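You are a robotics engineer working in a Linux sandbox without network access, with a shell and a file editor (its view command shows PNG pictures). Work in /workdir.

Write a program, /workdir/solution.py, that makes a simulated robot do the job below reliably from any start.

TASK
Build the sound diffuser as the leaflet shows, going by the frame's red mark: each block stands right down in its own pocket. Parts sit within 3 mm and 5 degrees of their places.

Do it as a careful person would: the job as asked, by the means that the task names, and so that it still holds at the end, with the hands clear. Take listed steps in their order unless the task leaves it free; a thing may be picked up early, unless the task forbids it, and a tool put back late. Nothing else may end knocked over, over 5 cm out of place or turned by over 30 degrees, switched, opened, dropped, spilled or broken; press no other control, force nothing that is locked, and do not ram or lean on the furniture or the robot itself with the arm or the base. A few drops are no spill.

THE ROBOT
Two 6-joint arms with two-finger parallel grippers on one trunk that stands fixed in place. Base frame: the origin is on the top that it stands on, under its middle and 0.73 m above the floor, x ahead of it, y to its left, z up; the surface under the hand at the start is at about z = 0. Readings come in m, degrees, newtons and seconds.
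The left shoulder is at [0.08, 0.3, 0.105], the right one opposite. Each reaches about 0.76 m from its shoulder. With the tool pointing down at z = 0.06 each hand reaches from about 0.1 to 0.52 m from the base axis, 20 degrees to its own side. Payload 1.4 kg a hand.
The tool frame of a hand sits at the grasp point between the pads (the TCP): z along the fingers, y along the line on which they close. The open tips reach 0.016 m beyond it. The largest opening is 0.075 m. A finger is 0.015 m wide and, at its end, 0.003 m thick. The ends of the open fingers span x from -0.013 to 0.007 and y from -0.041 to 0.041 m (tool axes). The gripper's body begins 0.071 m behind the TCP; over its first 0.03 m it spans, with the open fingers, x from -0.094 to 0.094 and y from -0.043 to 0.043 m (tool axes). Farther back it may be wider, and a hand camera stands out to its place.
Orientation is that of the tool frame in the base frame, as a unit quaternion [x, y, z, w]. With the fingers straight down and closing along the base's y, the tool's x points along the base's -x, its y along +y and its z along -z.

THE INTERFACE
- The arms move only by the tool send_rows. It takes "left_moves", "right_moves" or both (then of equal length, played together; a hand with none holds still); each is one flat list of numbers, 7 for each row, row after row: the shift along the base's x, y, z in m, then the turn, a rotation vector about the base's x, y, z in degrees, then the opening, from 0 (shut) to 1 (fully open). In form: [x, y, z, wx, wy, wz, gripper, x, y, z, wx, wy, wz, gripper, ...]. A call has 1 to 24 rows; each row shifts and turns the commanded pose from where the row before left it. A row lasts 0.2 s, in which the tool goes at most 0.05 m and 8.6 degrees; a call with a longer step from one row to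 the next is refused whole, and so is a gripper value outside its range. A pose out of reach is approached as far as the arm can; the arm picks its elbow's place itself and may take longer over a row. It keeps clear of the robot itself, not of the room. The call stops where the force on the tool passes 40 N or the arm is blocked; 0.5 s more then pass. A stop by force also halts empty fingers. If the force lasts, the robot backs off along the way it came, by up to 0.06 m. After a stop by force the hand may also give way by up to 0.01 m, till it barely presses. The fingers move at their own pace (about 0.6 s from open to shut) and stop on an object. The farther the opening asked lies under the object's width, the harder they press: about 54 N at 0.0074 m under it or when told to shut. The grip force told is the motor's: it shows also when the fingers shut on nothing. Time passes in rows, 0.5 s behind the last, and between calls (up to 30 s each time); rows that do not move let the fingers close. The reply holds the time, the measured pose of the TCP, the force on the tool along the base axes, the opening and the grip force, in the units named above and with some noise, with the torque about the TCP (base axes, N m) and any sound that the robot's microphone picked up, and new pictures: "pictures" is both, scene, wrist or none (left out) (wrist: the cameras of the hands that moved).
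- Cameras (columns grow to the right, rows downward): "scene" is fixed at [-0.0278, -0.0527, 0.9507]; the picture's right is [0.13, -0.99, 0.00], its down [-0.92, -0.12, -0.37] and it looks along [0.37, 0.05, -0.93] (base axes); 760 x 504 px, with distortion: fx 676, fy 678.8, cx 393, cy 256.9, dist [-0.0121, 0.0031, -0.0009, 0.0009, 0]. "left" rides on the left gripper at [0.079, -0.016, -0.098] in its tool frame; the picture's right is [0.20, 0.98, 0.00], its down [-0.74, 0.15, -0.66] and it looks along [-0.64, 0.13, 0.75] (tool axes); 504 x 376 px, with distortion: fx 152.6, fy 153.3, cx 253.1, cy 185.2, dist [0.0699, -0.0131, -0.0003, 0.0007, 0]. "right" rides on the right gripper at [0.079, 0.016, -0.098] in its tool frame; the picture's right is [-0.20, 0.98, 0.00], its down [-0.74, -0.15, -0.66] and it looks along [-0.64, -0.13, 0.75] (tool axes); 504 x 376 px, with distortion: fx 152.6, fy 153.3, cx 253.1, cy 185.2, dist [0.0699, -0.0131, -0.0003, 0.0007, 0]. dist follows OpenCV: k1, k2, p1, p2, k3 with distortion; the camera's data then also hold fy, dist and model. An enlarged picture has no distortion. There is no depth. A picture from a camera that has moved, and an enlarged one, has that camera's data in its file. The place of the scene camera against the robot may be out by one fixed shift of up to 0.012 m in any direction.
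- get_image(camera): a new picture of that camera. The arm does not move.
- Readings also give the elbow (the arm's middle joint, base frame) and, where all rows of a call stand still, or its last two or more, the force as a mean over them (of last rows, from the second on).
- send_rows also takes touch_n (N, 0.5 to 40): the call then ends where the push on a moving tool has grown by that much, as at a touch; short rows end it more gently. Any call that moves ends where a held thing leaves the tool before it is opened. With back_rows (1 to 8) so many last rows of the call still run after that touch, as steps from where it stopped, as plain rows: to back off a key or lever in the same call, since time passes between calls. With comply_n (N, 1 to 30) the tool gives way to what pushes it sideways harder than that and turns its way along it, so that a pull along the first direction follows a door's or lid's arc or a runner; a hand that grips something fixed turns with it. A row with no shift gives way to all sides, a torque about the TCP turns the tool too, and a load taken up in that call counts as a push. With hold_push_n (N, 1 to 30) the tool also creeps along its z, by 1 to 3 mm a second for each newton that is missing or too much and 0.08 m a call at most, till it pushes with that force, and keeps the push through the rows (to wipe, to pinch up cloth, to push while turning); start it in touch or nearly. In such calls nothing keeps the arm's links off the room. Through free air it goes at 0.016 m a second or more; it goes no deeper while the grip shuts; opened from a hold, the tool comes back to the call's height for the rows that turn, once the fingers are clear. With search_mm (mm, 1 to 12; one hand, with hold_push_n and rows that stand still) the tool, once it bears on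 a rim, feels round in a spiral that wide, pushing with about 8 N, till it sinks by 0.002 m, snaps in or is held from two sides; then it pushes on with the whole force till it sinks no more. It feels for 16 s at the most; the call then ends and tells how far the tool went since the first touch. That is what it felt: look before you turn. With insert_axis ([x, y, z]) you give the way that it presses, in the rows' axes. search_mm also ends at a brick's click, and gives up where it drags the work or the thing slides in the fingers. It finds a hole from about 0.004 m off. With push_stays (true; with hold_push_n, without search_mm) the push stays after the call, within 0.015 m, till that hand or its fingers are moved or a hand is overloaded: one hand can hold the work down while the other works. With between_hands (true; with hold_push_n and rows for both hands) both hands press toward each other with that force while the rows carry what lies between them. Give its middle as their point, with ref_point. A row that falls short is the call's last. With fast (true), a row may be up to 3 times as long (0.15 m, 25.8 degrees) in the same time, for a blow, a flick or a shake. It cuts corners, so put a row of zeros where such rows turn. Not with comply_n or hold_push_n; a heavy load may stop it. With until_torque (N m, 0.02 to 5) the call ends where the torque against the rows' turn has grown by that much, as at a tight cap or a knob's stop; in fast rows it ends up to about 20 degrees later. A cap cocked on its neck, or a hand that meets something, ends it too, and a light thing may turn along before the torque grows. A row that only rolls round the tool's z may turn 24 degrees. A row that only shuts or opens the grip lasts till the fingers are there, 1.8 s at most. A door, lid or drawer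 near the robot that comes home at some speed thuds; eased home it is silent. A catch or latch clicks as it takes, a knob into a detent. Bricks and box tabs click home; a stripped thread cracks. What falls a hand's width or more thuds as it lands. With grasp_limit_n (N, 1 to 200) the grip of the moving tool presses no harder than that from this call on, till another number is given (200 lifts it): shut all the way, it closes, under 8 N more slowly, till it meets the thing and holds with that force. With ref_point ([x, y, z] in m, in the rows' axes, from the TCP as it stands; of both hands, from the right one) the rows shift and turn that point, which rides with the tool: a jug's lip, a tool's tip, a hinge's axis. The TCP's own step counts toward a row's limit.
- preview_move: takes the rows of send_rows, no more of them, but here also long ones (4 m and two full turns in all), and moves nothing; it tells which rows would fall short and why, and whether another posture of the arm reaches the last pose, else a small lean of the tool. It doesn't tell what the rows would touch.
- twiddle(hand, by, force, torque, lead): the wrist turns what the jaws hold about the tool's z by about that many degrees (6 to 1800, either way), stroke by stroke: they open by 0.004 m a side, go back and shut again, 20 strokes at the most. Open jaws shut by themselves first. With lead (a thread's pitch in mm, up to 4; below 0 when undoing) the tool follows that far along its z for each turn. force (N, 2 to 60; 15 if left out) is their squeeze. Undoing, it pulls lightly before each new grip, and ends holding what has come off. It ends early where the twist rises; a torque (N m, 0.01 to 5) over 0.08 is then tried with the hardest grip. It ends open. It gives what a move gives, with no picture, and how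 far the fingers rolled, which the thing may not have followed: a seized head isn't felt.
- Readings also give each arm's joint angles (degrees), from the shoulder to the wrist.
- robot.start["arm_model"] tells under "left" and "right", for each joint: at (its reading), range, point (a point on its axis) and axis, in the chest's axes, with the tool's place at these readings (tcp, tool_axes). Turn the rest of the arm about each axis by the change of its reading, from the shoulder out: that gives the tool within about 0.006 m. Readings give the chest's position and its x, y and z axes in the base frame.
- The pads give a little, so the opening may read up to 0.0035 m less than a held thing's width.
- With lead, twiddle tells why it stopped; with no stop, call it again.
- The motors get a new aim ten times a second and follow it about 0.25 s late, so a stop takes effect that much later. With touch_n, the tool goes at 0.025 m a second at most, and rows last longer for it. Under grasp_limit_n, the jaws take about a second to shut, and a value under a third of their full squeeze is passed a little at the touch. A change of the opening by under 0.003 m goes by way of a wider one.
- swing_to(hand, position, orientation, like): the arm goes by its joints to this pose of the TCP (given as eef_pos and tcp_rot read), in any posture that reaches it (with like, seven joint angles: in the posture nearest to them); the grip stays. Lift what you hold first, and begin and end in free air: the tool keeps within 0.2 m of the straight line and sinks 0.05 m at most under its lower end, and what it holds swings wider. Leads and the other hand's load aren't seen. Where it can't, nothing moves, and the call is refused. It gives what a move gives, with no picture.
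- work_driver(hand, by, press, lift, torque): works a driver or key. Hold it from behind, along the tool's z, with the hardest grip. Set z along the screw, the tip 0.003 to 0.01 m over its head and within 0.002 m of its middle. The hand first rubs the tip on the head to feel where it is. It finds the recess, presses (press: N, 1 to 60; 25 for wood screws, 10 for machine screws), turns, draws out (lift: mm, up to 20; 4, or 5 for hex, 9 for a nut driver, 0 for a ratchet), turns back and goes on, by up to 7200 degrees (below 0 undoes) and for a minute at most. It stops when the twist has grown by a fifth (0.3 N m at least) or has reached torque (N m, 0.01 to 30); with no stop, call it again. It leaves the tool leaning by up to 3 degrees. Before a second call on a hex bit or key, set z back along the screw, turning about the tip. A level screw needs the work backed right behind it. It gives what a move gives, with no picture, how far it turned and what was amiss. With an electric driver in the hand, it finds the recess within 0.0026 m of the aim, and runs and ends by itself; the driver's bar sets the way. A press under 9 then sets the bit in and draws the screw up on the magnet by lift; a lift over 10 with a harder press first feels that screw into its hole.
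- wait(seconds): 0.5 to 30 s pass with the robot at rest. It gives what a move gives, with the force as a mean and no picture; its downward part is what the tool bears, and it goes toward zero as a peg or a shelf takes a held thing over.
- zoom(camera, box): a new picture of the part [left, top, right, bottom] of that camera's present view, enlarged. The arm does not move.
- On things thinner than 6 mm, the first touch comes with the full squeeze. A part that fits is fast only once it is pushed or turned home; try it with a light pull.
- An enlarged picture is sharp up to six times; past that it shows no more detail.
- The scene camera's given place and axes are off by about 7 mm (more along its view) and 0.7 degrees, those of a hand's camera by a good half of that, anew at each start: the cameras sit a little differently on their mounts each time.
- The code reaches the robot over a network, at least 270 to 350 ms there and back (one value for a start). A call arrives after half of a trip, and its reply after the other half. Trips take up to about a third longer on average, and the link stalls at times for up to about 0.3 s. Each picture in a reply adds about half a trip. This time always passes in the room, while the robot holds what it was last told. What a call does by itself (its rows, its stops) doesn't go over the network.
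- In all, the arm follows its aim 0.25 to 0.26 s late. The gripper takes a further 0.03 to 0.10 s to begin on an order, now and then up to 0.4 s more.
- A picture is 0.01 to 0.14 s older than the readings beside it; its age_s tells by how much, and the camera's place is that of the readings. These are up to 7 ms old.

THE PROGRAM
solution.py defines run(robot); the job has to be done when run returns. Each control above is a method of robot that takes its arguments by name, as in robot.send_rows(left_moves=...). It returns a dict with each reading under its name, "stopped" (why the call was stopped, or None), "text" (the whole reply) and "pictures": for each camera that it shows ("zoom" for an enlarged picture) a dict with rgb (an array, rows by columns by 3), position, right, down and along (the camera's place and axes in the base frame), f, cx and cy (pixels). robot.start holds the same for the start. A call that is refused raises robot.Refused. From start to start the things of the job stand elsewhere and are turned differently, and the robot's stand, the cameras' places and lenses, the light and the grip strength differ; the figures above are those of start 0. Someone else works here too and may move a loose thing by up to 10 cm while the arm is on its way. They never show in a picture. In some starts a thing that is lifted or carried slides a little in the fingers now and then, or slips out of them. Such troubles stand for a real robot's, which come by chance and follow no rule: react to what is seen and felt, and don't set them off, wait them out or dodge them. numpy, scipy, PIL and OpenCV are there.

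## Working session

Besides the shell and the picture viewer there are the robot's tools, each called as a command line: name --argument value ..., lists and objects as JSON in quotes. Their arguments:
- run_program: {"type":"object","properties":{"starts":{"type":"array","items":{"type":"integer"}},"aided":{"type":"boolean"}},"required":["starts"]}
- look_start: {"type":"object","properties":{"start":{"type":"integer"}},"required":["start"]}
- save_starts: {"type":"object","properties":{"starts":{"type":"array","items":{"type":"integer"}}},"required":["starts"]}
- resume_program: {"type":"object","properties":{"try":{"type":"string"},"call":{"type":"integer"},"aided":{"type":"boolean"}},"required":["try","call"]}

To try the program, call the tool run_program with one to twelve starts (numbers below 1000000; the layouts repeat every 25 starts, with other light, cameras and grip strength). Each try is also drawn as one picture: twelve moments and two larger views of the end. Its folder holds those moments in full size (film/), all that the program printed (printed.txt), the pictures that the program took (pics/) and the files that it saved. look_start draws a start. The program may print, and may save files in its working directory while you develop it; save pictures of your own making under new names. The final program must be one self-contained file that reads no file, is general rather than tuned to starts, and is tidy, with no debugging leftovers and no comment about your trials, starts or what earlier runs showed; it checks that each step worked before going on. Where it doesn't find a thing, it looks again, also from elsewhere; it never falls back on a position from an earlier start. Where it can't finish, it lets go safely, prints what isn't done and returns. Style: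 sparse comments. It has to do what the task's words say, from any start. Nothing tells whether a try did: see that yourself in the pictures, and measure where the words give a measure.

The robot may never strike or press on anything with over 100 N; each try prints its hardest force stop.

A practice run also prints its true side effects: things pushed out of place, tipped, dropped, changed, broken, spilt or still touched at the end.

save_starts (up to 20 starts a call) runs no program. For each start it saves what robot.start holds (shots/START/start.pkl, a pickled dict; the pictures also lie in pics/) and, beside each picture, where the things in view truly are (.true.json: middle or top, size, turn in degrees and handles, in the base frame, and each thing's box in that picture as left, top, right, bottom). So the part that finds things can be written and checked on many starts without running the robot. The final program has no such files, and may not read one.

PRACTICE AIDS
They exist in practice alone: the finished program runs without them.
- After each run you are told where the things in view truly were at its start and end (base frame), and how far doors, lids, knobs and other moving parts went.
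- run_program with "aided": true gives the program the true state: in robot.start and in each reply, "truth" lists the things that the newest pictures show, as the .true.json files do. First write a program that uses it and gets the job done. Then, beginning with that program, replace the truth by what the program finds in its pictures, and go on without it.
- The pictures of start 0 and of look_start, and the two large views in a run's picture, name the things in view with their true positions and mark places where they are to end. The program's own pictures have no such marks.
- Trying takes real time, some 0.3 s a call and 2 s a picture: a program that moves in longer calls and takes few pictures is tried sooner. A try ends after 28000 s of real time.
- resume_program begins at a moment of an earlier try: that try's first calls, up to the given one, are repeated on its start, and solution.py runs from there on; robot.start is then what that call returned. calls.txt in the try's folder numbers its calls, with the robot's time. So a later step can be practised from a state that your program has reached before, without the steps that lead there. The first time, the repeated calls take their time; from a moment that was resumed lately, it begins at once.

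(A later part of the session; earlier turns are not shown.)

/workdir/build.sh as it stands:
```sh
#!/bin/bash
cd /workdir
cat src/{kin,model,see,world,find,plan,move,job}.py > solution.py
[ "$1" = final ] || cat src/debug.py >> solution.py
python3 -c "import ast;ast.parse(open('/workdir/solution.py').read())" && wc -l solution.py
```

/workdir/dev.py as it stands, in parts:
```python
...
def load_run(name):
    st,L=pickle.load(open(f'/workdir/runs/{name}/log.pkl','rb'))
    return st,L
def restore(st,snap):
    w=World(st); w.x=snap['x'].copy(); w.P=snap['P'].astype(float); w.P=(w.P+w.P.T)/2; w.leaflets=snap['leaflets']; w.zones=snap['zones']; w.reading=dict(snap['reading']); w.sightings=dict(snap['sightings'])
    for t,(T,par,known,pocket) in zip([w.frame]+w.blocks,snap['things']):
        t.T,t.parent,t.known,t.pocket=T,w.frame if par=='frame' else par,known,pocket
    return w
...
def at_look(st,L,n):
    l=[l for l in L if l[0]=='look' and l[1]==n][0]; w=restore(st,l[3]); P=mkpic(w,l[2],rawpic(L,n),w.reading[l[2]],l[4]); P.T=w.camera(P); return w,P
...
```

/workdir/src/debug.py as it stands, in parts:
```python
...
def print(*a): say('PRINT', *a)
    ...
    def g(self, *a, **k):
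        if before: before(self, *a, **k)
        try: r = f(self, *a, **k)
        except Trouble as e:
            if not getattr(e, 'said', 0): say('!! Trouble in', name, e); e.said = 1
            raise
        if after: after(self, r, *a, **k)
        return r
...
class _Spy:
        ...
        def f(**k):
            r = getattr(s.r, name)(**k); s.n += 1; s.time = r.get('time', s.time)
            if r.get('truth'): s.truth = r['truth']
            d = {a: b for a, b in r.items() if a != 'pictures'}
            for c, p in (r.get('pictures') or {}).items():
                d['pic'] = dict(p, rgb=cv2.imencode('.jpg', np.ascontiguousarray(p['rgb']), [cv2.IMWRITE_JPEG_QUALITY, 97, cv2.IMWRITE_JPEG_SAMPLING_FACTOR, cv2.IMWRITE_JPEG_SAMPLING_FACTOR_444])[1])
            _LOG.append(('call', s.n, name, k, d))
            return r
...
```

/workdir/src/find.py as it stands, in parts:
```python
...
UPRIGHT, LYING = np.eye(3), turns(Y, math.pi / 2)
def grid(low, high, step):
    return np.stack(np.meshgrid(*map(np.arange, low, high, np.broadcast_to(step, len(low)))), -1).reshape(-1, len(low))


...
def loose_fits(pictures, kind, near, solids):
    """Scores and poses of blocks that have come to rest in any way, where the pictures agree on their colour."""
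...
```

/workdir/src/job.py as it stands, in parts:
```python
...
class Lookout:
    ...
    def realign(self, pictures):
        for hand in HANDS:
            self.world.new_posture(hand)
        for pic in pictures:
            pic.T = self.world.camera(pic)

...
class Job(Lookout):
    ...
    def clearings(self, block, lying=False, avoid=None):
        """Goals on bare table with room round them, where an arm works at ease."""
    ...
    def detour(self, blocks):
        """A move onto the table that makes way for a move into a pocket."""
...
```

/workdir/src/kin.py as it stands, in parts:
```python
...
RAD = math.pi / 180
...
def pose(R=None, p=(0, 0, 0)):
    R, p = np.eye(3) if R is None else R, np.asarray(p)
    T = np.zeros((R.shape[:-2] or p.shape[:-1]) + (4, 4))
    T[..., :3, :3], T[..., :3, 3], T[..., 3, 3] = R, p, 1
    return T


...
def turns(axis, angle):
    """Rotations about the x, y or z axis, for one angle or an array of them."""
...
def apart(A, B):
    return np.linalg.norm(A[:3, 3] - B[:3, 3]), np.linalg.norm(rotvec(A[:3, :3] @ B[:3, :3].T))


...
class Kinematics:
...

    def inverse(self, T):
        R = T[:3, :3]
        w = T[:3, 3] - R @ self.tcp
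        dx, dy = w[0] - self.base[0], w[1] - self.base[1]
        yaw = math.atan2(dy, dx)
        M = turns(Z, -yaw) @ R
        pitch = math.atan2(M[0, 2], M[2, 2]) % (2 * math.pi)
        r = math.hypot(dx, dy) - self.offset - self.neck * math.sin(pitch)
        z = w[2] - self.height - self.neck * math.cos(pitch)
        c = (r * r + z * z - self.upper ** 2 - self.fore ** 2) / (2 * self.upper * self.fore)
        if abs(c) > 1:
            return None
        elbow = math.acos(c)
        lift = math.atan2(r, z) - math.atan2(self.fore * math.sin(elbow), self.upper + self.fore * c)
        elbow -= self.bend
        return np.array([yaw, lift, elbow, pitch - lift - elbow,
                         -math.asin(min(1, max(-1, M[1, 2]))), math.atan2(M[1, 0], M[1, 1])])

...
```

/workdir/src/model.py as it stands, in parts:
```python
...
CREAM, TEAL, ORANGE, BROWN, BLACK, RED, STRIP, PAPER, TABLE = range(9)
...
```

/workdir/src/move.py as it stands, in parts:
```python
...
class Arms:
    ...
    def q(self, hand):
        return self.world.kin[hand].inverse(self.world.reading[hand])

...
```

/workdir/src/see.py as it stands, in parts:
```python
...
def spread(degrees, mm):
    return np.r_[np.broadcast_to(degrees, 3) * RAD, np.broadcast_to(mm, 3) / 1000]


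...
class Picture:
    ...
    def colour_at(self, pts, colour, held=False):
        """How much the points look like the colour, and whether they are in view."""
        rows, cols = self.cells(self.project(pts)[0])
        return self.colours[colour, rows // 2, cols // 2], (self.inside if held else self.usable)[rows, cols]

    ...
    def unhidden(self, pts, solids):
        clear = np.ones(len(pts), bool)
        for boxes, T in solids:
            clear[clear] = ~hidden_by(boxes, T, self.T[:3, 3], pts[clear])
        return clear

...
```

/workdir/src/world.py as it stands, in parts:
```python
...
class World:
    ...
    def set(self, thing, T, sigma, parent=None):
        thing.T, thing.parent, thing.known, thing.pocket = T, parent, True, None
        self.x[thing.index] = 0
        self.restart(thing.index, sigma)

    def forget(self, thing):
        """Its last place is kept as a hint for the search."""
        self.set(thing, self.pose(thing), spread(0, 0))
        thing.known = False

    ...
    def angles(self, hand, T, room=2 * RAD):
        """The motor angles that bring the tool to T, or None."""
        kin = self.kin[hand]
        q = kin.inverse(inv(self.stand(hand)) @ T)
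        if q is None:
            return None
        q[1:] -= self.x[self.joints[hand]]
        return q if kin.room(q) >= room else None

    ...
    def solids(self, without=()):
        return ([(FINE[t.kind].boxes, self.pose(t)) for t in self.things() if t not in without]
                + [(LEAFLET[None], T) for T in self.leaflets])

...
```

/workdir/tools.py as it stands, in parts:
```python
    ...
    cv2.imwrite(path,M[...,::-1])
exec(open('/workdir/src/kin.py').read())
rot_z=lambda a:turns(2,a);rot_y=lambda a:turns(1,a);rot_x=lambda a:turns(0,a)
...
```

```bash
        for block in sorted(blocks, key=lambda b: b.failures):
            kind, T = block.kind, w.pose(block)
            grips = holds(kind) + steep_holds(kind)
            move = best_move(w, [block], self.clearings(block), grips)
            if not move and abs(T[2, 2]) < 0.9:
                move = best_move(w, [block], self.clearings(block, True), side_holds(kind))
            near = [b for b in w.blocks if b.known and not b.pocket and 0 < apart(w.pose(b), T)[0] < 0.15]
            near.sort(key=lambda b: apart(w.pose(b), T)[0])
            for others in [[b] for b in near] + [near] * (len(near) > 1):
                if not move and best_move(w, [block], self.clearings(block), grips + side_holds(kind), others):
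                    for other in others:
                        move = move or best_move(w, [other], self.clearings(other, avoid=T[:3, 3]), holds(other.kind))
            if move:
                block.failures += 1
                return move
        return None

    def pick(self, hand, stop):
        w, arms, block = self.world, self.arms, stop.anchor
        planned = stop.pose(w)

        def grasp(rise):
            q = w.angles(hand, stop.tool(w), 0)
            if q is None:
                raise Trouble("the block is out of reach")
            return w.tool_at(hand, self.planner(hand).climb(q, rise)[-1])

        def look(radius):
            seen = self.check(arms.look(hand, around(planned[:3, 3], radius, 2 * planned[2, 3])), block)
            gone = [b for b in w.blocks if seen.get(b) is False and not b.pocket] + [block] * (not seen[block])
            for b in gone:
                w.forget(b)
            if gone or apart(stop.pose(w), planned)[0] > 0.02:
                raise Trouble("a block is not where it was")

        self.use(hand)
        arms.grip[hand] = OPEN_GAP
        self.travel(self.planner(hand), stop.q, 0.06)
        look(0.13)
        arms.steer(hand, grasp(0.03))
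        look(0.06)
        for rise in (0.01, 0):
            if arms.steer(hand, grasp(rise), touch_n=12):
                raise Trouble("the fingers have met something")
        arms.set_gap(hand, SQUEEZE)
        if not 0.036 < arms.gap(hand) < 0.045:
            raise Trouble("the grip has failed")
        held, ideal = inv(w.tool(hand)) @ stop.pose(w), inv(stop.hold)
        tip = rotvec(held[:3, :3] @ ideal[:3, :3].T) * [0, 1, 0]
        w.set(block, pose(rot(tip) @ ideal[:3, :3], held[:3, 3] * [1, 0, 1]), spread([1, 2, 1], [2, 0.7, 2]), hand)

    def sight_load(self, hand, stop):
        """One picture of the held block and its goal."""
        w, block = self.world, self.world.load(hand)
        outline = apply(w.pose(block), CORNERS * FINE[block.kind].bounds[1])
        pic = self.arms.look(hand, np.r_[outline, around(stop.pose(w)[:3, 3], 0.08, 0)])
        if not (w.sight(pic, block, SLID) or w.sight(pic, block, 4 * SLID)):
            raise Trouble("the block is not seen in the hand")
        stop.hold = inv(w.local(block))
        if not self.check(pic)[w.frame] and stop.pocket:
            self.find_frame(w.pose(w.frame)[:3, 3])
            raise Trouble("the frame was not where it had been")

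    def foot(self, hand, stop):
        """How far the held block's lower corners are to the side of their goal at most, and how high over it."""
        w, block = self.world, self.world.load(hand)
        ends = CORNERS * FINE[block.kind].bounds[1]
        goal = apply(stop.pose(w), ends)
        off = (apply(w.pose(block), ends) - goal)[np.argsort(goal[:, 2])[:4]] @ w.pose(w.frame)[:3, :3]
        return np.abs(off[:, :2]).max(), off[:, 2].mean()

    def insert(self, hand, stop):
        w, arms, depth = self.world, self.arms, RIM - FLOOR
        for _ in range(3):
            for height in (0.024, 0.019):
                arms.steer(hand, stop.tool(w, height))
            self.sight_load(hand, stop)
            for _ in range(5):
                side, height = self.foot(hand, stop)
                if side < 0.0006 and height < 0.02:
                    break
                arms.steer(hand, stop.tool(w, np.clip(height - 0.001, 0.015, 0.018)))
            arms.steer(hand, stop.tool(w, -0.003), touch_n=8)
            self.sight_load(hand, stop)
            if self.foot(hand, stop)[1] > 0.002:
                arms.rest(hand, hold_push_n=10, search_mm=4, insert_axis=[0, 0, -1])
                self.sight_load(hand, stop)
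            if self.foot(hand, stop)[1] < depth / 3:
                return
            arms.steer(hand, shifted(w.tool(hand), [0, 0, 0.015]))
            self.sight_load(hand, stop)
        raise Trouble("the block does not go in")

    def set_down(self, hand, stop):
        w, arms = self.world, self.arms
        arms.steer(hand, stop.tool(w, 0.008))
        for _ in range(3):
            touched = arms.steer(hand, stop.tool(w, -0.004), touch_n=7)
            if not touched or self.foot(hand, stop)[1] < 0.004:
                return
        raise Trouble("the block does not reach the table")

    def place(self, hand, stop):
        w, arms, block = self.world, self.arms, self.world.load(hand)
        stop.hold = planned = inv(w.local(block))
        self.travel(self.planner(hand), w.angles(hand, stop.gate(w), 0), 0.02)
        self.sight_load(hand, stop)
        shift, turn = apart(stop.hold, planned)
        if shift > 0.005 or turn > 5 * RAD:
            raise Trouble("the block has slid in the fingers")
        (self.insert if stop.pocket else self.set_down)(hand, stop)
        arms.set_gap(hand, RELEASE_GAP)
        if stop.pocket:
            w.set(block, stop.seat, spread([0.2, 0.2, 1], [0.5, 0.5, 0.2]), w.frame)
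            block.pocket = stop.pocket
        else:
            w.set(block, stop.pose(w), spread([0.1, 0.1, 3], [3, 3, 0.3]))
        self.rise(hand, 0.05)
        seen = self.check(arms.look(hand, around(stop.pose(w)[:3, 3], 0.1)))
        if not seen[block] or stop.pocket and not self.seated(block):
            w.forget(block)
            raise Trouble("the block is not where it was put")

    def seated(self, block):
        T = inv(pocket_pose(*block.pocket)) @ self.world.local(block)
        return np.linalg.norm(T[:3, 3]) < 0.0028 and abs(T[2, 2]) > math.cos(3.5 * RAD)

    def new_goal(self, hand):
        """Where the block in the hand can go as it is now held."""
        w, block = self.world, self.world.load(hand)
        grips = [(inv(w.local(block)), 0)]
        due = all(b.pocket for b in w.blocks if b.kind < block.kind) and block.failures % 3 != 2
        for goals in [self.pockets(block.kind)] * due + [self.clearings(block), self.clearings(block, True)]:
            for stop in places(w, hand, goals, grips):
                if way_in(w, hand, block, stop):
                    return stop
        return None

    def step(self):
        """Does one move. False when there is none left."""
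        w, arms = self.world, self.arms
        hand = next(filter(w.load, HANDS), None)
        lost = [b for b in w.blocks if not b.known and b.failures < 8]
        if hand:
            block, start, end = w.load(hand), None, self.new_goal(hand)
            if end is None:
                return False
        elif lost:
            self.search([], lost[0].T[:3, 3] if lost[0].T is not HERE else None)
            lost[0].failures += 3 * (not lost[0].known)
            return True
        else:
            move = self.choose()
            if move is None:
                return False
            hand, start, end = move
            block = start.anchor
        try:
            if start:
                self.pick(hand, start)
            self.place(hand, end)
        except Trouble as trouble:
            print(f"{NAMES[block.kind]} block: {trouble}")
            block.failures += 1
            w.mishaps[hand].append((end if w.load(hand) or not start else start).q)
            if w.load(hand) and arms.gap(hand) < 0.036:
                w.forget(block)
            if not w.load(hand):
                arms.set_gap(hand, OPEN_GAP)
                self.rise(hand, 0.06)
        return True

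    def work(self):
        self.survey()
        for _ in range(70):
            try:
                if not self.step():
                    break
            except Trouble as trouble:
                print(trouble)
        for hand in HANDS:
            self.park(hand)


def run(robot):
    Job(robot).work()
E
python3 - <<'E'
p=open('/workdir/src/job.py').read()
p=p.replace("HERE = np.eye(4)\n","")
open('/workdir/src/job.py','w').write(p)
p=open('/workdir/src/world.py').read()
p=p.replace("SEEN, GONE = 0.45, 0.3\n","SEEN, GONE = 0.45, 0.3\nHERE = np.eye(4)\n").replace("self.T, self.parent, self.pocket = np.eye(4), None, None","self.T, self.parent, self.pocket = HERE, None, None")
open('/workdir/src/world.py','w').write(p)
p=open('/workdir/src/debug.py').read()
a=p.index('def _b_pick'); b=p.index("_wrap(Lookout, 'find_blocks'")
p=p[:a]+'''def _b_pick(j, hand, s, *a):
    _LOG.append(('pick', j.arms.robot.n, hand, _snap(j.world)))
    say('PICK', hand, _name(j.world, s.anchor), _r(s.pose(j.world)[:3, 3], n=0), 'lean', round(math.degrees(math.atan2(s.hold[0, 2], -s.hold[2, 2]))), 'q', _r(s.q, 1 / RAD, 0), 'cost', round(s.cost, 1), f'cpu {_tm.process_time():.0f}')
_wrap(Job, 'pick', None, _b_pick)
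_wrap(Job, 'place', None, lambda j, hand, s, *a: say('PLACE', s.pocket or _r(s.pose(j.world)[:3, 3], n=0), 'q', _r(s.q, 1 / RAD, 0), 'cost', round(s.cost, 1)))
_wrap(Job, 'sight_load', lambda j, r, hand, *a: say('    =>', _foot(j.world), 'held', _r(j.world.local(j.world.load(hand))[:3, 3])))
def _a_seated(j, r, b):
    T = inv(pocket_pose(*b.pocket)) @ j.world.local(b); say('SEATED', _name(j.world, b), r, _r(T[:3, 3]), _r(T[:2, 2], 1 / RAD))
_wrap(Job, 'seated', _a_seated)
def _b_detour(j, blocks):
    _LOG.append(('detour', j.arms.robot.n, None, _snap(j.world), j.spots, j.bare)); say('DETOUR', [(_name(j.world, b), _r(j.world.pose(b)[:3, 3], n=0)) for b in blocks])
_wrap(Job, 'detour', lambda j, r, *a: say('   detour', r and _name(j.world, r[1].anchor)), _b_detour)
_wrap(Lookout, 'search', None, lambda j, pics, near=None, *a: say('SEARCH', near))
_wrap(Lookout, 'find_frame', None, lambda j, *a: say('FIND FRAME', a))
_wrap(World, 'forget', None, lambda w, t: say('FORGET', _name(w, t), _r(w.pose(t)[:3, 3], n=0)))
'''+p[b:]
p=p.replace("qa = kin.inverse(poses[-1]) if poses else None","qa = kin.inverse(poses[-1])")
p=p.replace("    if r is not None or t.parent in HANDS or t is w.frame: say(","    if r is False or t.parent in HANDS or t is w.frame or (r and (t.score < .6 or apart(T, B)[0] > .0025)): say(")
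p=p.replace("""'lead', _r(qa - a.q(hand), 1 / RAD, 2) if qa is not None else None,""","""'miss', _r(a.world.reading[hand][:3, 3] - poses[-1][:3, 3]),""")
p=p.replace("k or '', r or '',","k or '', (r or '')[:90], a.reply['text'][:400] if 'search_mm' in k or (r and 'changed by as much' not in r) else '',")
p=p.replace("_run = run\n","_run = run; _print = print\ndef print(*a): say('PRINT', *a)\n")
p=p.replace("print(_tb.format_exc()[-600:])","_print(_tb.format_exc()[-400:])").replace("    print('seated'","    _print('seated'")
p=p.replace("[l[11:60] for l in _TXT if l.startswith('!!')][:12]","[l[6:50] for l in _TXT if l.startswith('PRINT')][:8]")
open('/workdir/src/debug.py','w').write(p)
E
./build.sh && cat > replay.py <<'E'
# feeds a logged run's pictures to solution.py as far as they last (catches crashes)
exec(open('dev.py').read())
import os, solution
st,L=load_run(sys.argv[1]); calls=[l for l in L if l[0]=='call']
class R:
    start=st
    class Refused(Exception): pass
    def __init__(s): s.i=0; s.last=st
    def nxt(s,name):
        while calls[s.i][2]!=name:
            if calls[s.i][2]=='send_rows': s.last=calls[s.i][4]
            s.i+=1
        s.i+=1; c=calls[s.i-1]; p=rawpic(L,c[1]); return dict(c[4],pictures={'zoom':p,'scene':p})
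    def zoom(s,**k): return s.nxt('zoom')
    def get_image(s,**k): return s.nxt('get_image')
    def preview_move(s,**k): return dict(text='ok')
    def send_rows(s,**k):
        r=dict(s.last,stopped=None,text='')
        for h in HANDS:
            if h+'_moves' in k:
                T=read_pose(r,h)
                for v in np.reshape(k[h+'_moves'],(-1,7)):
                    assert np.linalg.norm(v[:3])<=.05 and np.linalg.norm(v[3:6])<=8.6,v
                    T=nudged(T,np.r_[v[3:6]*RAD,v[:3]])
                r[h+'_eef_pos']=list(T[:3,3]); r[h+'_tcp_rot']=list(Rotation.from_matrix(T[:3,:3]).as_quat()); r[h+'_finger_gap']=max(.0412,v[6]*.075)
        s.last=r; return r
os.chdir('tmp/dry'); solution.run(R())
E
python3 replay.py 009_start5; cut -c1-200 tmp/dry/log.txt | grep -v '^  #' | head -90
```

```text
1773 solution.py
ed(self.tool_at(hand, q), self.x[self.slack[hand]])
                  ~~~~~~~~~~~~^^^^^^^^^
  File "/workdir/solution.py", line 653, in tool_at
    return self.stand(hand) @ self.kin[hand].forward(q + np.r_[0, self.x[self.joints[hand]]])
                                                     ~~^~~~~~~~~~~~~~~~~~~~~~~~~~~~~~~~~~~~~
TypeError: unsupported operand type(s) for +: 'NoneType' and 'float'

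seated 0 calls 39 sim 103.3 real 15 cpu 20 troubles ['short block: a block is not where it was']
      see fingers True 0.89 [-7.9, -1.8, 8.2] [0.4, 0.0, 0.1]
      see fingers True 0.95 [-2.1, 0.3, 0.4] [0.0, -0.2, 0.1]
FIND FRAME ()
      see frame True 0.95 [2.0, -1.4, 4.7] [-0.9, -0.2, 1.6]
      see frame True 0.95 [-3.0, 2.6, -5.6] [1.3, -0.4, -0.1]
      see frame True 0.89 [-4.2, -4.8, -1.5] [-0.6, 0.5, -0.5]
      see frame None 0.89 [-0.0, -0.0, -0.0] [-0.0, -0.0, 0.0]
      see frame True 0.96 [0.6, 0.5, 0.0] [0.2, -0.0, -0.1]
      see frame True 0.9 [-2.9, -3.4, -1.7] [-0.2, 0.4, -0.3]
      see frame True 0.96 [-11.3, 7.7, -2.9] [1.3, 2.4, 0.0]
      see frame True 0.92 [-0.7, 9.7, 4.0] [0.8, -0.1, 0.9]
      see frame True 0.91 [3.2, -1.9, -1.7] [-0.3, -0.2, -0.2]
      see frame True 0.78 [-4.7, 1.8, -5.7] [-0.3, 0.6, 0.1]
SEARCH None
      see b5 True 0.93 [-1.1, 2.4, -0.1] [-0.1, 0.0, -1.7]
      see b14 True 0.84 [2.6, -1.0, -0.5] [0.0, -0.0, 0.7]
      see b12 True 0.91 [-2.4, -3.1, -0.0] [0.1, -0.0, -1.2]
      see b3 True 0.83 [-0.4, -3.4, -0.7] [-0.1, 0.0, -2.2]
      see b0 True 0.73 [-0.9, -2.6, 0.1] [0.0, -0.0, 0.7]
      see b7 True 0.9 [-2.6, -2.7, -0.6] [-0.2, 0.1, -0.7]
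      see b7 True 0.89 [-1.8, 1.6, -0.9] [-0.1, 0.1, 0.3]
FOUND 16 leaflets [[535.0, 9.0], [471.0, 543.0]]
PICK right b1 [115.0, -86.0, 15.0] lean 0 q [74.0, 2.0, 125.0, 54.0, -3.0, 0.0] cost 0.2 cpu 18
      see frame True 0.54 [9.0, -0.0, 2.3] [-0.9, -0.1, 2.3]
      see b2 True 0.81 [-1.2, 4.3, 3.6] [0.7, 0.5, 2.5]
      see b8 True 0.84 [3.3, 17.6, 1.5] [0.2, -0.2, 1.5]
FORGET b1 [115.0, -85.0, 15.0]
!! Trouble in pick a block is not where it was
PRINT short block: a block is not where it was
SEARCH [ 0.115 -0.085  0.015]
      see frame None 0.54 [-0.0, 0.0, 0.0] [0.0, -0.0, 0.0]
      see b2 True 0.82 [-2.8, 0.3, 2.7] [0.2, -0.0, 0.2]
Traceback (most recent call last):
  File "/workdir/solution.py", line 1767, in run
    try: _run(spy)
         ~~~~^^^^^
  File "/workdir/solution.py", line 1691, in run
    Job(robot).work()
    ~~~~~~~~~~~~~~~^^
  File "/workdir/solution.py", line 1682, in work
    if not self.step():
           ~~~~~~~~~^^
  File "/workdir/solution.py", line 1654, in step
    self.search([], lost[0].T[:3, 3] if lost[0].T is not HERE else None)
    ~~~~~~~~~~~^^^^^^^^^^^^^^^^^^^^^^^^^^^^^^^^^^^^^^^^^^^^^^^^^^^^^^^^^
  File "/workdir/solution.py", line 1704, in g
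    try: r = f(self, *a, **k)
             ~^^^^^^^^^^^^^^^
  File "/workdir/solution.py", line 1442, in search
    pictures.append(self.view(self.viewer(spot), spot, 0.13))
                    ~~~~~~~~~^^^^^^^^^^^^^^^^^^^^^^^^^^^^^^^
  File "/workdir/solution.py", line 1326, in view
    self.travel(planner, q)
    ~~~~~~~~~~~^^^^^^^^^^^^
  File "/workdir/solution.py", line 1704, in g
    try: r = f(self, *a, **k)
             ~^^^^^^^^^^^^^^^
  File "/workdir/solution.py", line 1308, in travel
    self.arms.follow(hand, legs, 0.03 if self.world.load(hand) else 0.04)
    ~~~~~~~~~~~~~~~~^^^^^^^^^^^^^^^^^^^^^^^^^^^^^^^^^^^^^^^^^^^^^^^^^^^^^
  File "/workdir/solution.py", line 1208, in follow
    why = self.send(hand, poses)
  File "/workdir/solution.py", line 1708, in g
    if after: after(self, r, *a, **k)
              ~~~~~^^^^^^^^^^^^^^^^^^
  File "/workdir/solution.py", line 1740, in _a_send
    say(f'  #{a.robot.n} t{a.robot.time:.0f}', hand[0], len(poses), k or '', (r or '')[:90], a.reply['text'][:400] if 'search_mm' in k or (r and 'changed by as much' not in r) else '', 'tcp', _r(a.wor
                                                                                                                                                                                                   ~~~~~
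  File "/workdir/solution.py", line 666, in tool
    return nudged(self.tool_at(hand, q), self.x[self.slack[hand]])
                  ~~~~~~~~~~~~^^^^^^^^^
  File "/workdir/solution.py", line 653, in tool_at
    return self.stand(hand) @ self.kin[hand].forward(q + np.r_[0, self.x[self.joints[hand]]])
                                                     ~~^~~~~~~~~~~~~~~~~~~~~~~~~~~~~~~~~~~~~
TypeError: unsupported operand type(s) for +: 'NoneType' and 'float'
```

```bash
cd /workdir && python3 - <<'E'
p=open('src/kin.py').read()
p=p.replace('''        if abs(c) > 1:
            return None
        elbow = math.acos(c)
''','''        c = min(1, max(-1, c))
        elbow = math.acos(c)
''')
p=p.replace('''    def inverse(self, T):
''','''    def inverse(self, T):
        """Out of reach, the elbow comes out straight."""
''')
open('src/kin.py','w').write(p)
p=open('src/world.py').read()
p=p.replace('''        if q is None:
            return None
        q[1:] -= ''','''        q[1:] -= ''')
open('src/world.py','w').write(p)
E
./build.sh; cat > t24.py <<'E'
exec(open('dev.py').read())
st,L=load_run('009_start5'); w=restore(st,[l for l in L if l[0]=='pick'][0][3])
j=Job.__new__(Job); j.world=w; y=w.pose(w.frame)[1,3]; j.spots=grid([0.03, y - 0.38, 0], [0.6, y + 0.39, 1e-3], 0.02); j.bare=0
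pics=[at_look(st,L,l[1])[1] for l in L if l[0]=='look'][:10]; j.realign(pics); solids=w.solids()
for pic in pics:
    like,iv=pic.colour_at(j.spots,TABLE); j.bare+=(like-.25)*(iv&pic.unhidden(j.spots,solids))
for r in j.bare.reshape(-1,29).T[::-1]: print(''.join('#' if v<-.1 else '.' if v>.1 else '?' for v in r[::-1]))
t=time.time(); print([(w.pose(w.frame)@g[0])[:2,3].round(2) for g in j.clearings(w.blocks[0])[::3]]); m=j.detour([w.blocks[0]]); print(m[0],m[2].pose(w)[:3,3],time.time()-t)
b=w.blocks[12]; T=w.pose(b)
for a in range(0,180,30):
    w.set(b,pose(turns(Z,a*RAD)@LYING,[.2,.2,.021]),spread(1,1)); t=time.time(); m=j.detour([b]); print(a,m and (m[0],m[2].pose(w)[:3,3],round(math.degrees(math.atan2(m[1].hold[0,2],-m[1].hold[2,2])))),round(time.time()-t,1))
w.set(b,T,spread(1,1))
b=w.blocks[2]; T=w.pose(b)
for a in range(0,180,30):
    w.set(b,pose(turns(Z,a*RAD)@LYING,[.2,.2,.021]),spread(1,1)); t=time.time(); m=j.detour([b]); print(a,m and (m[0],m[2].pose(w)[:3,3],round(math.degrees(math.atan2(m[1].hold[0,2],-m[1].hold[2,2])))),round(time.time()-t,1))
w.set(b,T,spread(1,1))
for b in (w.blocks[0],w.blocks[5],w.blocks[9],w.blocks[13]):
    T=w.pose(b); w.forget(b); t=time.time(); F=loose_fits(pics[:],b.kind,T[:3,3],w.solids()); print([(round(float(s),2),round(apart(S,T)[0]*1000),round(float(S[2,2]),2)) for s,S in sorted(F,key=lambda f:-f[0])[:8]],time.time()-t); w.set(b,T,spread(1,1))
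E
python3 t24.py
```

```text
1771 solution.py
????......?????????????????????...?????
????......????????????????????????.????
????......????????????????????????.????
????...........................??.?.???
????...........................?.??..??
????........???..............??.???..??
...?.??......?..............???.??....?
...????......................?...??....
...??.........???????????..............
...???...???..???????????.......???....
...???....??..???????????...??...??....
....??........???????????...#??........
....??....?...???????????..............
###???...???..???????????.?............
###????..???..???????????.????.........
###..???......???????????.??#.........?
###...........???????????........???..?
..............???????????........??...?
....?.........???????????.........?....
..????.................................
..#????........??......................
....??.........??.............??.....##
..............................??......#
........................??............#
?##.....................??............#
########.##....................########
??????????#....................########
???????????.........###........########
???????????........######.......#######
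[array([0.13, 0.01]), array([ 0.35, -0.35]), array([0.07, 0.09]), array([0.21, 0.21]), array([0.41, 0.21]), array([ 0.17, -0.03]), array([ 0.43, -0.35]), array([0.03, 0.13])]
left [0.13  0.009 0.015] 0.27254652976989746
0 ('left', array([0.13 , 0.009, 0.053]), 64) 0.4
30 ('left', array([0.13 , 0.009, 0.053]), 64) 0.5
60 ('left', array([0.13 , 0.009, 0.053]), 70) 0.4
90 ('right', array([0.13 , 0.009, 0.053]), -52) 0.3
120 ('left', array([0.13 , 0.009, 0.053]), 70) 0.3
150 ('left', array([0.21 , 0.209, 0.021]), 100) 0.1
0 ('left', array([0.13 , 0.089, 0.015]), -40) 0.5
30 ('left', array([0.13 , 0.089, 0.015]), -40) 0.5
60 ('right', array([0.07 , 0.089, 0.015]), -40) 0.4
90 ('right', array([0.07 , 0.089, 0.015]), -40) 0.4
120 ('left', array([0.13 , 0.029, 0.021]), 90) 0.3
150 ('left', array([0.13 , 0.029, 0.021]), 100) 0.1
[(0.49, 171, -0.23), (0.49, 171, -0.24), (0.48, 177, -0.12), (0.48, 178, -0.2), (0.46, 199, -0.34), (0.45, 185, -0.4), (0.45, 200, -0.4), (0.44, 58, 0.79)] 4.383179426193237
[(0.84, 1, -1.0), (0.84, 1, 1.0), (0.84, 1, 1.0), (0.84, 1, 1.0), (0.84, 1, -1.0), (0.84, 1, -1.0), (0.83, 1, 1.0), (0.72, 146, 0.99)] 2.568294048309326
[(0.79, 106, -1.0), (0.76, 1, 1.0), (0.76, 1, 1.0), (0.76, 1, -1.0), (0.75, 105, 1.0), (0.75, 2, -1.0), (0.75, 26, -0.91), (0.74, 105, -1.0)] 2.0973479747772217
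[(0.72, 15, 1.0), (0.72, 14, -1.0), (0.71, 18, 1.0), (0.71, 11, -1.0), (0.7, 21, -1.0), (0.7, 16, -1.0), (0.69, 18, -1.0), (0.68, 23, -1.0)] 2.517681837081909
```

run_program --starts '[5,4,8,10]' --aided true

```text
start 5: the program ran to its end; ended at 1702 s after 772 calls; force stops 0; side effects: diffuser teal is still touched; picture: runs/011_start5/film.png
truly, at the start (base frame, m): diffuser frame middle [0.322, 0.035, 0.016], turned -89.0 degrees; short block middle [0.112, -0.081, 0.015], turned -104.0 degrees; short block middle [0.166, 0.098, 0.015], turned -10.0 degrees; short block middle [0.449, 0.298, 0.015], turned 163.0 degrees; short block middle [0.39, 0.211, 0.015], turned -73.0 degrees; medium block middle [0.378, -0.161, 0.028], turned -77.0 degrees; medium block middle [0.305, -0.118, 0.028], turned -97.0 degrees; medium block middle [0.184, 0.312, 0.028], turned -167.0 degrees; medium block middle [0.253, -0.255, 0.028], turned -104.0 degrees; long block middle [0.466, -0.158, 0.04], turned 49.0 degrees; long block middle [0.315, 0.213, 0.04], turned -89.0 degrees; long block middle [0.289, 0.299, 0.04], turned -116.0 degrees; long block middle [0.4, -0.241, 0.04], turned -155.0 degrees; extra long block middle [0.473, -0.231, 0.053], turned -59.0 degrees; extra long block middle [0.152, -0.194, 0.053], turned -95.0 degrees; extra long block middle [0.475, 0.158, 0.053], turned -30.0 degrees
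truly, at the end (base frame, m): diffuser frame middle [0.329, 0.033, 0.016], turned -88.0 degrees; short block middle [0.26, 0.007, 0.033], turned -88.0 degrees; short block middle [0.355, -0.037, 0.033], turned 2.0 degrees; short block middle [0.127, 0.003, 0.015], turned 0.0 degrees; short block middle [0.398, 0.059, 0.033], turned -88.0 degrees; medium block middle [0.257, 0.101, 0.046], turned 2.0 degrees; medium block middle [0.352, 0.056, 0.046], turned -88.0 degrees; medium block middle [0.297, 0.36, 0.253], turned -167.0 degrees; medium block middle [0.402, -0.035, 0.046], turned -87.0 degrees; long block middle [0.466, -0.158, 0.04], turned 49.0 degrees; long block middle [0.315, 0.213, 0.04], turned -89.0 degrees; long block middle [0.289, 0.299, 0.04], turned -116.0 degrees; long block middle [0.4, -0.241, 0.04], turned -155.0 degrees; extra long block middle [0.473, -0.231, 0.053], turned -59.0 degrees; extra long block middle [0.152, -0.194, 0.053], turned -95.0 degrees; extra long block middle [0.475, 0.158, 0.053], turned -30.0 degrees
seated 4 calls 772 sim 1702.0 real 2915 cpu 190 troubles ['short block: the block is not where it was p', 'short block: the block does not go in', 'short block: the block does not go in', 'short block: a block is not where it was', 'short block: the block is not where it was p', 'short block: the block is not where it was p', 'short block: a block is not where it was', 'short block: the block is not where it was p']

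start 4: the program ran to its end; ended at 758 s after 377 calls; force stops 2, the hardest at 42 N; side effects: diffuser cream is still touched; picture: runs/011_start4/film.png
truly, at the start (base frame, m): diffuser frame middle [0.323, -0.07, 0.016], turned -90.0 degrees; short block middle [0.168, -0.228, 0.015], turned -81.0 degrees; short block middle [0.107, 0.029, 0.015], turned -116.0 degrees; short block middle [0.496, 0.184, 0.015], turned -98.0 degrees; short block middle [0.387, 0.088, 0.015], turned -85.0 degrees; medium block middle [0.366, -0.234, 0.028], turned -93.0 degrees; medium block middle [0.256, -0.227, 0.028], turned -76.0 degrees; medium block middle [0.105, 0.118, 0.028], turned -90.0 degrees; medium block middle [0.274, -0.303, 0.028], turned -45.0 degrees; long block middle [0.444, -0.258, 0.04], turned 158.0 degrees; long block middle [0.31, 0.107, 0.04], turned -85.0 degrees; long block middle [0.281, 0.193, 0.04], turned -99.0 degrees; long block middle [0.388, -0.385, 0.04], turned 138.0 degrees; extra long block middle [0.467, -0.335, 0.053], turned -94.0 degrees; extra long block middle [0.172, -0.332, 0.053], turned -84.0 degrees; extra long block middle [0.458, 0.08, 0.053], turned 142.0 degrees
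truly, at the end (base frame, m): diffuser frame middle [0.326, -0.07, 0.016], turned -91.0 degrees; short block middle [0.396, -0.049, 0.033], turned -91.0 degrees; short block middle [0.304, 0.0, 0.033], turned -91.0 degrees; short block middle [0.256, -0.092, 0.033], turned 179.0 degrees; short block middle [0.273, 0.46, 0.185], turned -66.0 degrees; medium block middle [0.366, -0.234, 0.028], turned -93.0 degrees; medium block middle [0.256, -0.227, 0.028], turned -76.0 degrees; medium block middle [0.04, 0.131, 0.028], turned -91.0 degrees; medium block middle [0.274, -0.303, 0.028], turned -45.0 degrees; long block middle [0.444, -0.258, 0.04], turned 158.0 degrees; long block middle [0.31, 0.107, 0.04], turned -85.0 degrees; long block middle [0.331, 0.184, 0.021], turned -104.0 degrees; long block middle [0.388, -0.385, 0.04], turned 138.0 degrees; extra long block middle [0.467, -0.335, 0.053], turned -94.0 degrees; extra long block middle [0.172, -0.332, 0.053], turned -84.0 degrees; extra long block middle [0.09, 0.108, 0.021], turned -53.0 degrees
seated 2 calls 377 sim 757.6 real 1154 cpu 55 troubles ['short block: the block is not where it was p', 'short block: the block has slid in the finge', 'short block: the block has slid in the finge', 'extra long block: the block has slid in the ', 'extra long block: the block has slid in the ', 'extra long block: the block has slid in the ', 'extra long block: the block has slid in the ', 'extra long block: the block has slid in the ']

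start 8: the program ran to its end; ended at 2225 s after 1029 calls; force stops 0; side effects: diffuser teal is still touched; picture: runs/011_start8/film.png
truly, at the start (base frame, m): diffuser frame middle [0.322, -0.058, 0.016], turned -91.0 degrees; short block middle [0.09, -0.101, 0.015], turned 86.0 degrees; short block middle [0.211, 0.097, 0.015], turned -115.0 degrees; short block middle [0.454, 0.197, 0.015], turned 11.0 degrees; short block middle [0.353, 0.09, 0.015], turned -78.0 degrees; medium block middle [0.374, -0.213, 0.028], turned -105.0 degrees; medium block middle [0.299, -0.201, 0.028], turned -88.0 degrees; medium block middle [0.132, 0.184, 0.028], turned 128.0 degrees; medium block middle [0.345, -0.28, 0.028], turned -101.0 degrees; long block middle [0.457, -0.225, 0.04], turned 74.0 degrees; long block middle [0.289, 0.086, 0.04], turned -89.0 degrees; long block middle [0.303, 0.202, 0.04], turned -80.0 degrees; long block middle [0.378, -0.358, 0.04], turned -128.0 degrees; extra long block middle [0.477, -0.308, 0.053], turned -51.0 degrees; extra long block middle [0.215, -0.353, 0.053], turned -120.0 degrees; extra long block middle [0.448, 0.099, 0.053], turned -84.0 degrees
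truly, at the end (base frame, m): diffuser frame middle [0.323, -0.058, 0.016], turned -91.0 degrees; short block middle [0.253, -0.079, 0.033], turned 89.0 degrees; short block middle [0.345, -0.128, 0.033], turned -2.0 degrees; short block middle [0.302, 0.013, 0.033], turned 179.0 degrees; short block middle [0.394, -0.036, 0.033], turned -1.0 degrees; medium block middle [0.319, -0.364, 0.241], turned 163.0 degrees; medium block middle [0.255, 0.015, 0.046], turned -2.0 degrees; medium block middle [0.3, -0.081, 0.046], turned 89.0 degrees; medium block middle [0.391, -0.129, 0.046], turned -92.0 degrees; long block middle [0.457, -0.225, 0.04], turned 74.0 degrees; long block middle [0.13, -0.013, 0.04], turned -60.0 degrees; long block middle [0.303, 0.203, 0.04], turned -81.0 degrees; long block middle [0.378, -0.358, 0.04], turned -128.0 degrees; extra long block middle [0.477, -0.308, 0.053], turned -51.0 degrees; extra long block middle [0.215, -0.353, 0.053], turned -120.0 degrees; extra long block middle [0.448, 0.099, 0.053], turned -84.0 degrees
seated 4 calls 1029 sim 2224.4 real 3308 cpu 370 troubles ['short block: the block is not where it was p', 'short block: the block is not where it was p', 'short block: the block is not where it was p', 'short block: the block has slid in the finge', 'short block: the block does not go in', 'short block: the block is not where it was p', 'short block: the block does not go in', 'short block: the block is not where it was p']

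start 10: the program ran to its end; ended at 2473 s after 1000 calls; force stops 0; side effects: none; picture: runs/011_start10/film.png
truly, at the start (base frame, m): diffuser frame middle [0.311, 0.03, 0.016], turned -92.0 degrees; short block middle [0.186, -0.154, 0.015], turned -82.0 degrees; short block middle [0.099, 0.071, 0.015], turned -74.0 degrees; short block middle [0.381, 0.368, 0.015], turned 155.0 degrees; short block middle [0.38, 0.184, 0.015], turned -101.0 degrees; medium block middle [0.386, -0.123, 0.028], turned 97.0 degrees; medium block middle [0.285, -0.144, 0.028], turned -87.0 degrees; medium block middle [0.148, 0.22, 0.028], turned 66.0 degrees; medium block middle [0.335, -0.23, 0.028], turned -109.0 degrees; long block middle [0.469, -0.063, 0.04], turned 179.0 degrees; long block middle [0.3, 0.178, 0.04], turned -77.0 degrees; long block middle [0.306, 0.267, 0.04], turned -98.0 degrees; long block middle [0.456, -0.162, 0.04], turned -109.0 degrees; extra long block middle [0.487, -0.244, 0.053], turned -122.0 degrees; extra long block middle [0.09, -0.095, 0.053], turned -88.0 degrees; extra long block middle [0.476, 0.165, 0.053], turned -100.0 degrees
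truly, at the end (base frame, m): diffuser frame middle [0.3, 0.024, 0.016], turned -93.0 degrees; short block middle [0.281, 0.095, 0.033], turned -94.0 degrees; short block middle [0.229, 0.005, 0.033], turned -93.0 degrees; short block middle [0.371, 0.043, 0.033], turned 87.0 degrees; short block middle [0.319, -0.047, 0.033], turned -93.0 degrees; medium block middle [0.234, 0.099, 0.046], turned 86.0 degrees; medium block middle [0.275, 0.002, 0.046], turned -93.0 degrees; medium block middle [0.355, -0.175, 0.021], turned 0.0 degrees; medium block middle [0.366, -0.05, 0.046], turned -93.0 degrees; long block middle [0.108, 0.045, 0.04], turned -60.0 degrees; long block middle [0.322, -0.001, 0.058], turned -93.0 degrees; long block middle [0.375, 0.089, 0.058], turned -93.0 degrees; long block middle [0.273, -0.045, 0.058], turned -93.0 degrees; extra long block middle [0.487, -0.244, 0.053], turned -122.0 degrees; extra long block middle [0.09, -0.095, 0.053], turned -88.0 degrees; extra long block middle [0.476, 0.165, 0.053], turned -100.0 degrees
seated 6 calls 1000 sim 2473.0 real 3550 cpu 557 troubles ['short block: the block is not where it was p', 'short block: the block does not go in', 'short block: the block is not where it was p', 'short block: the block is not where it was p', 'short block: a block is not where it was', 'short block: a block is not where it was', 'short block: the grip has failed', 'short block: the grip has failed']
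```

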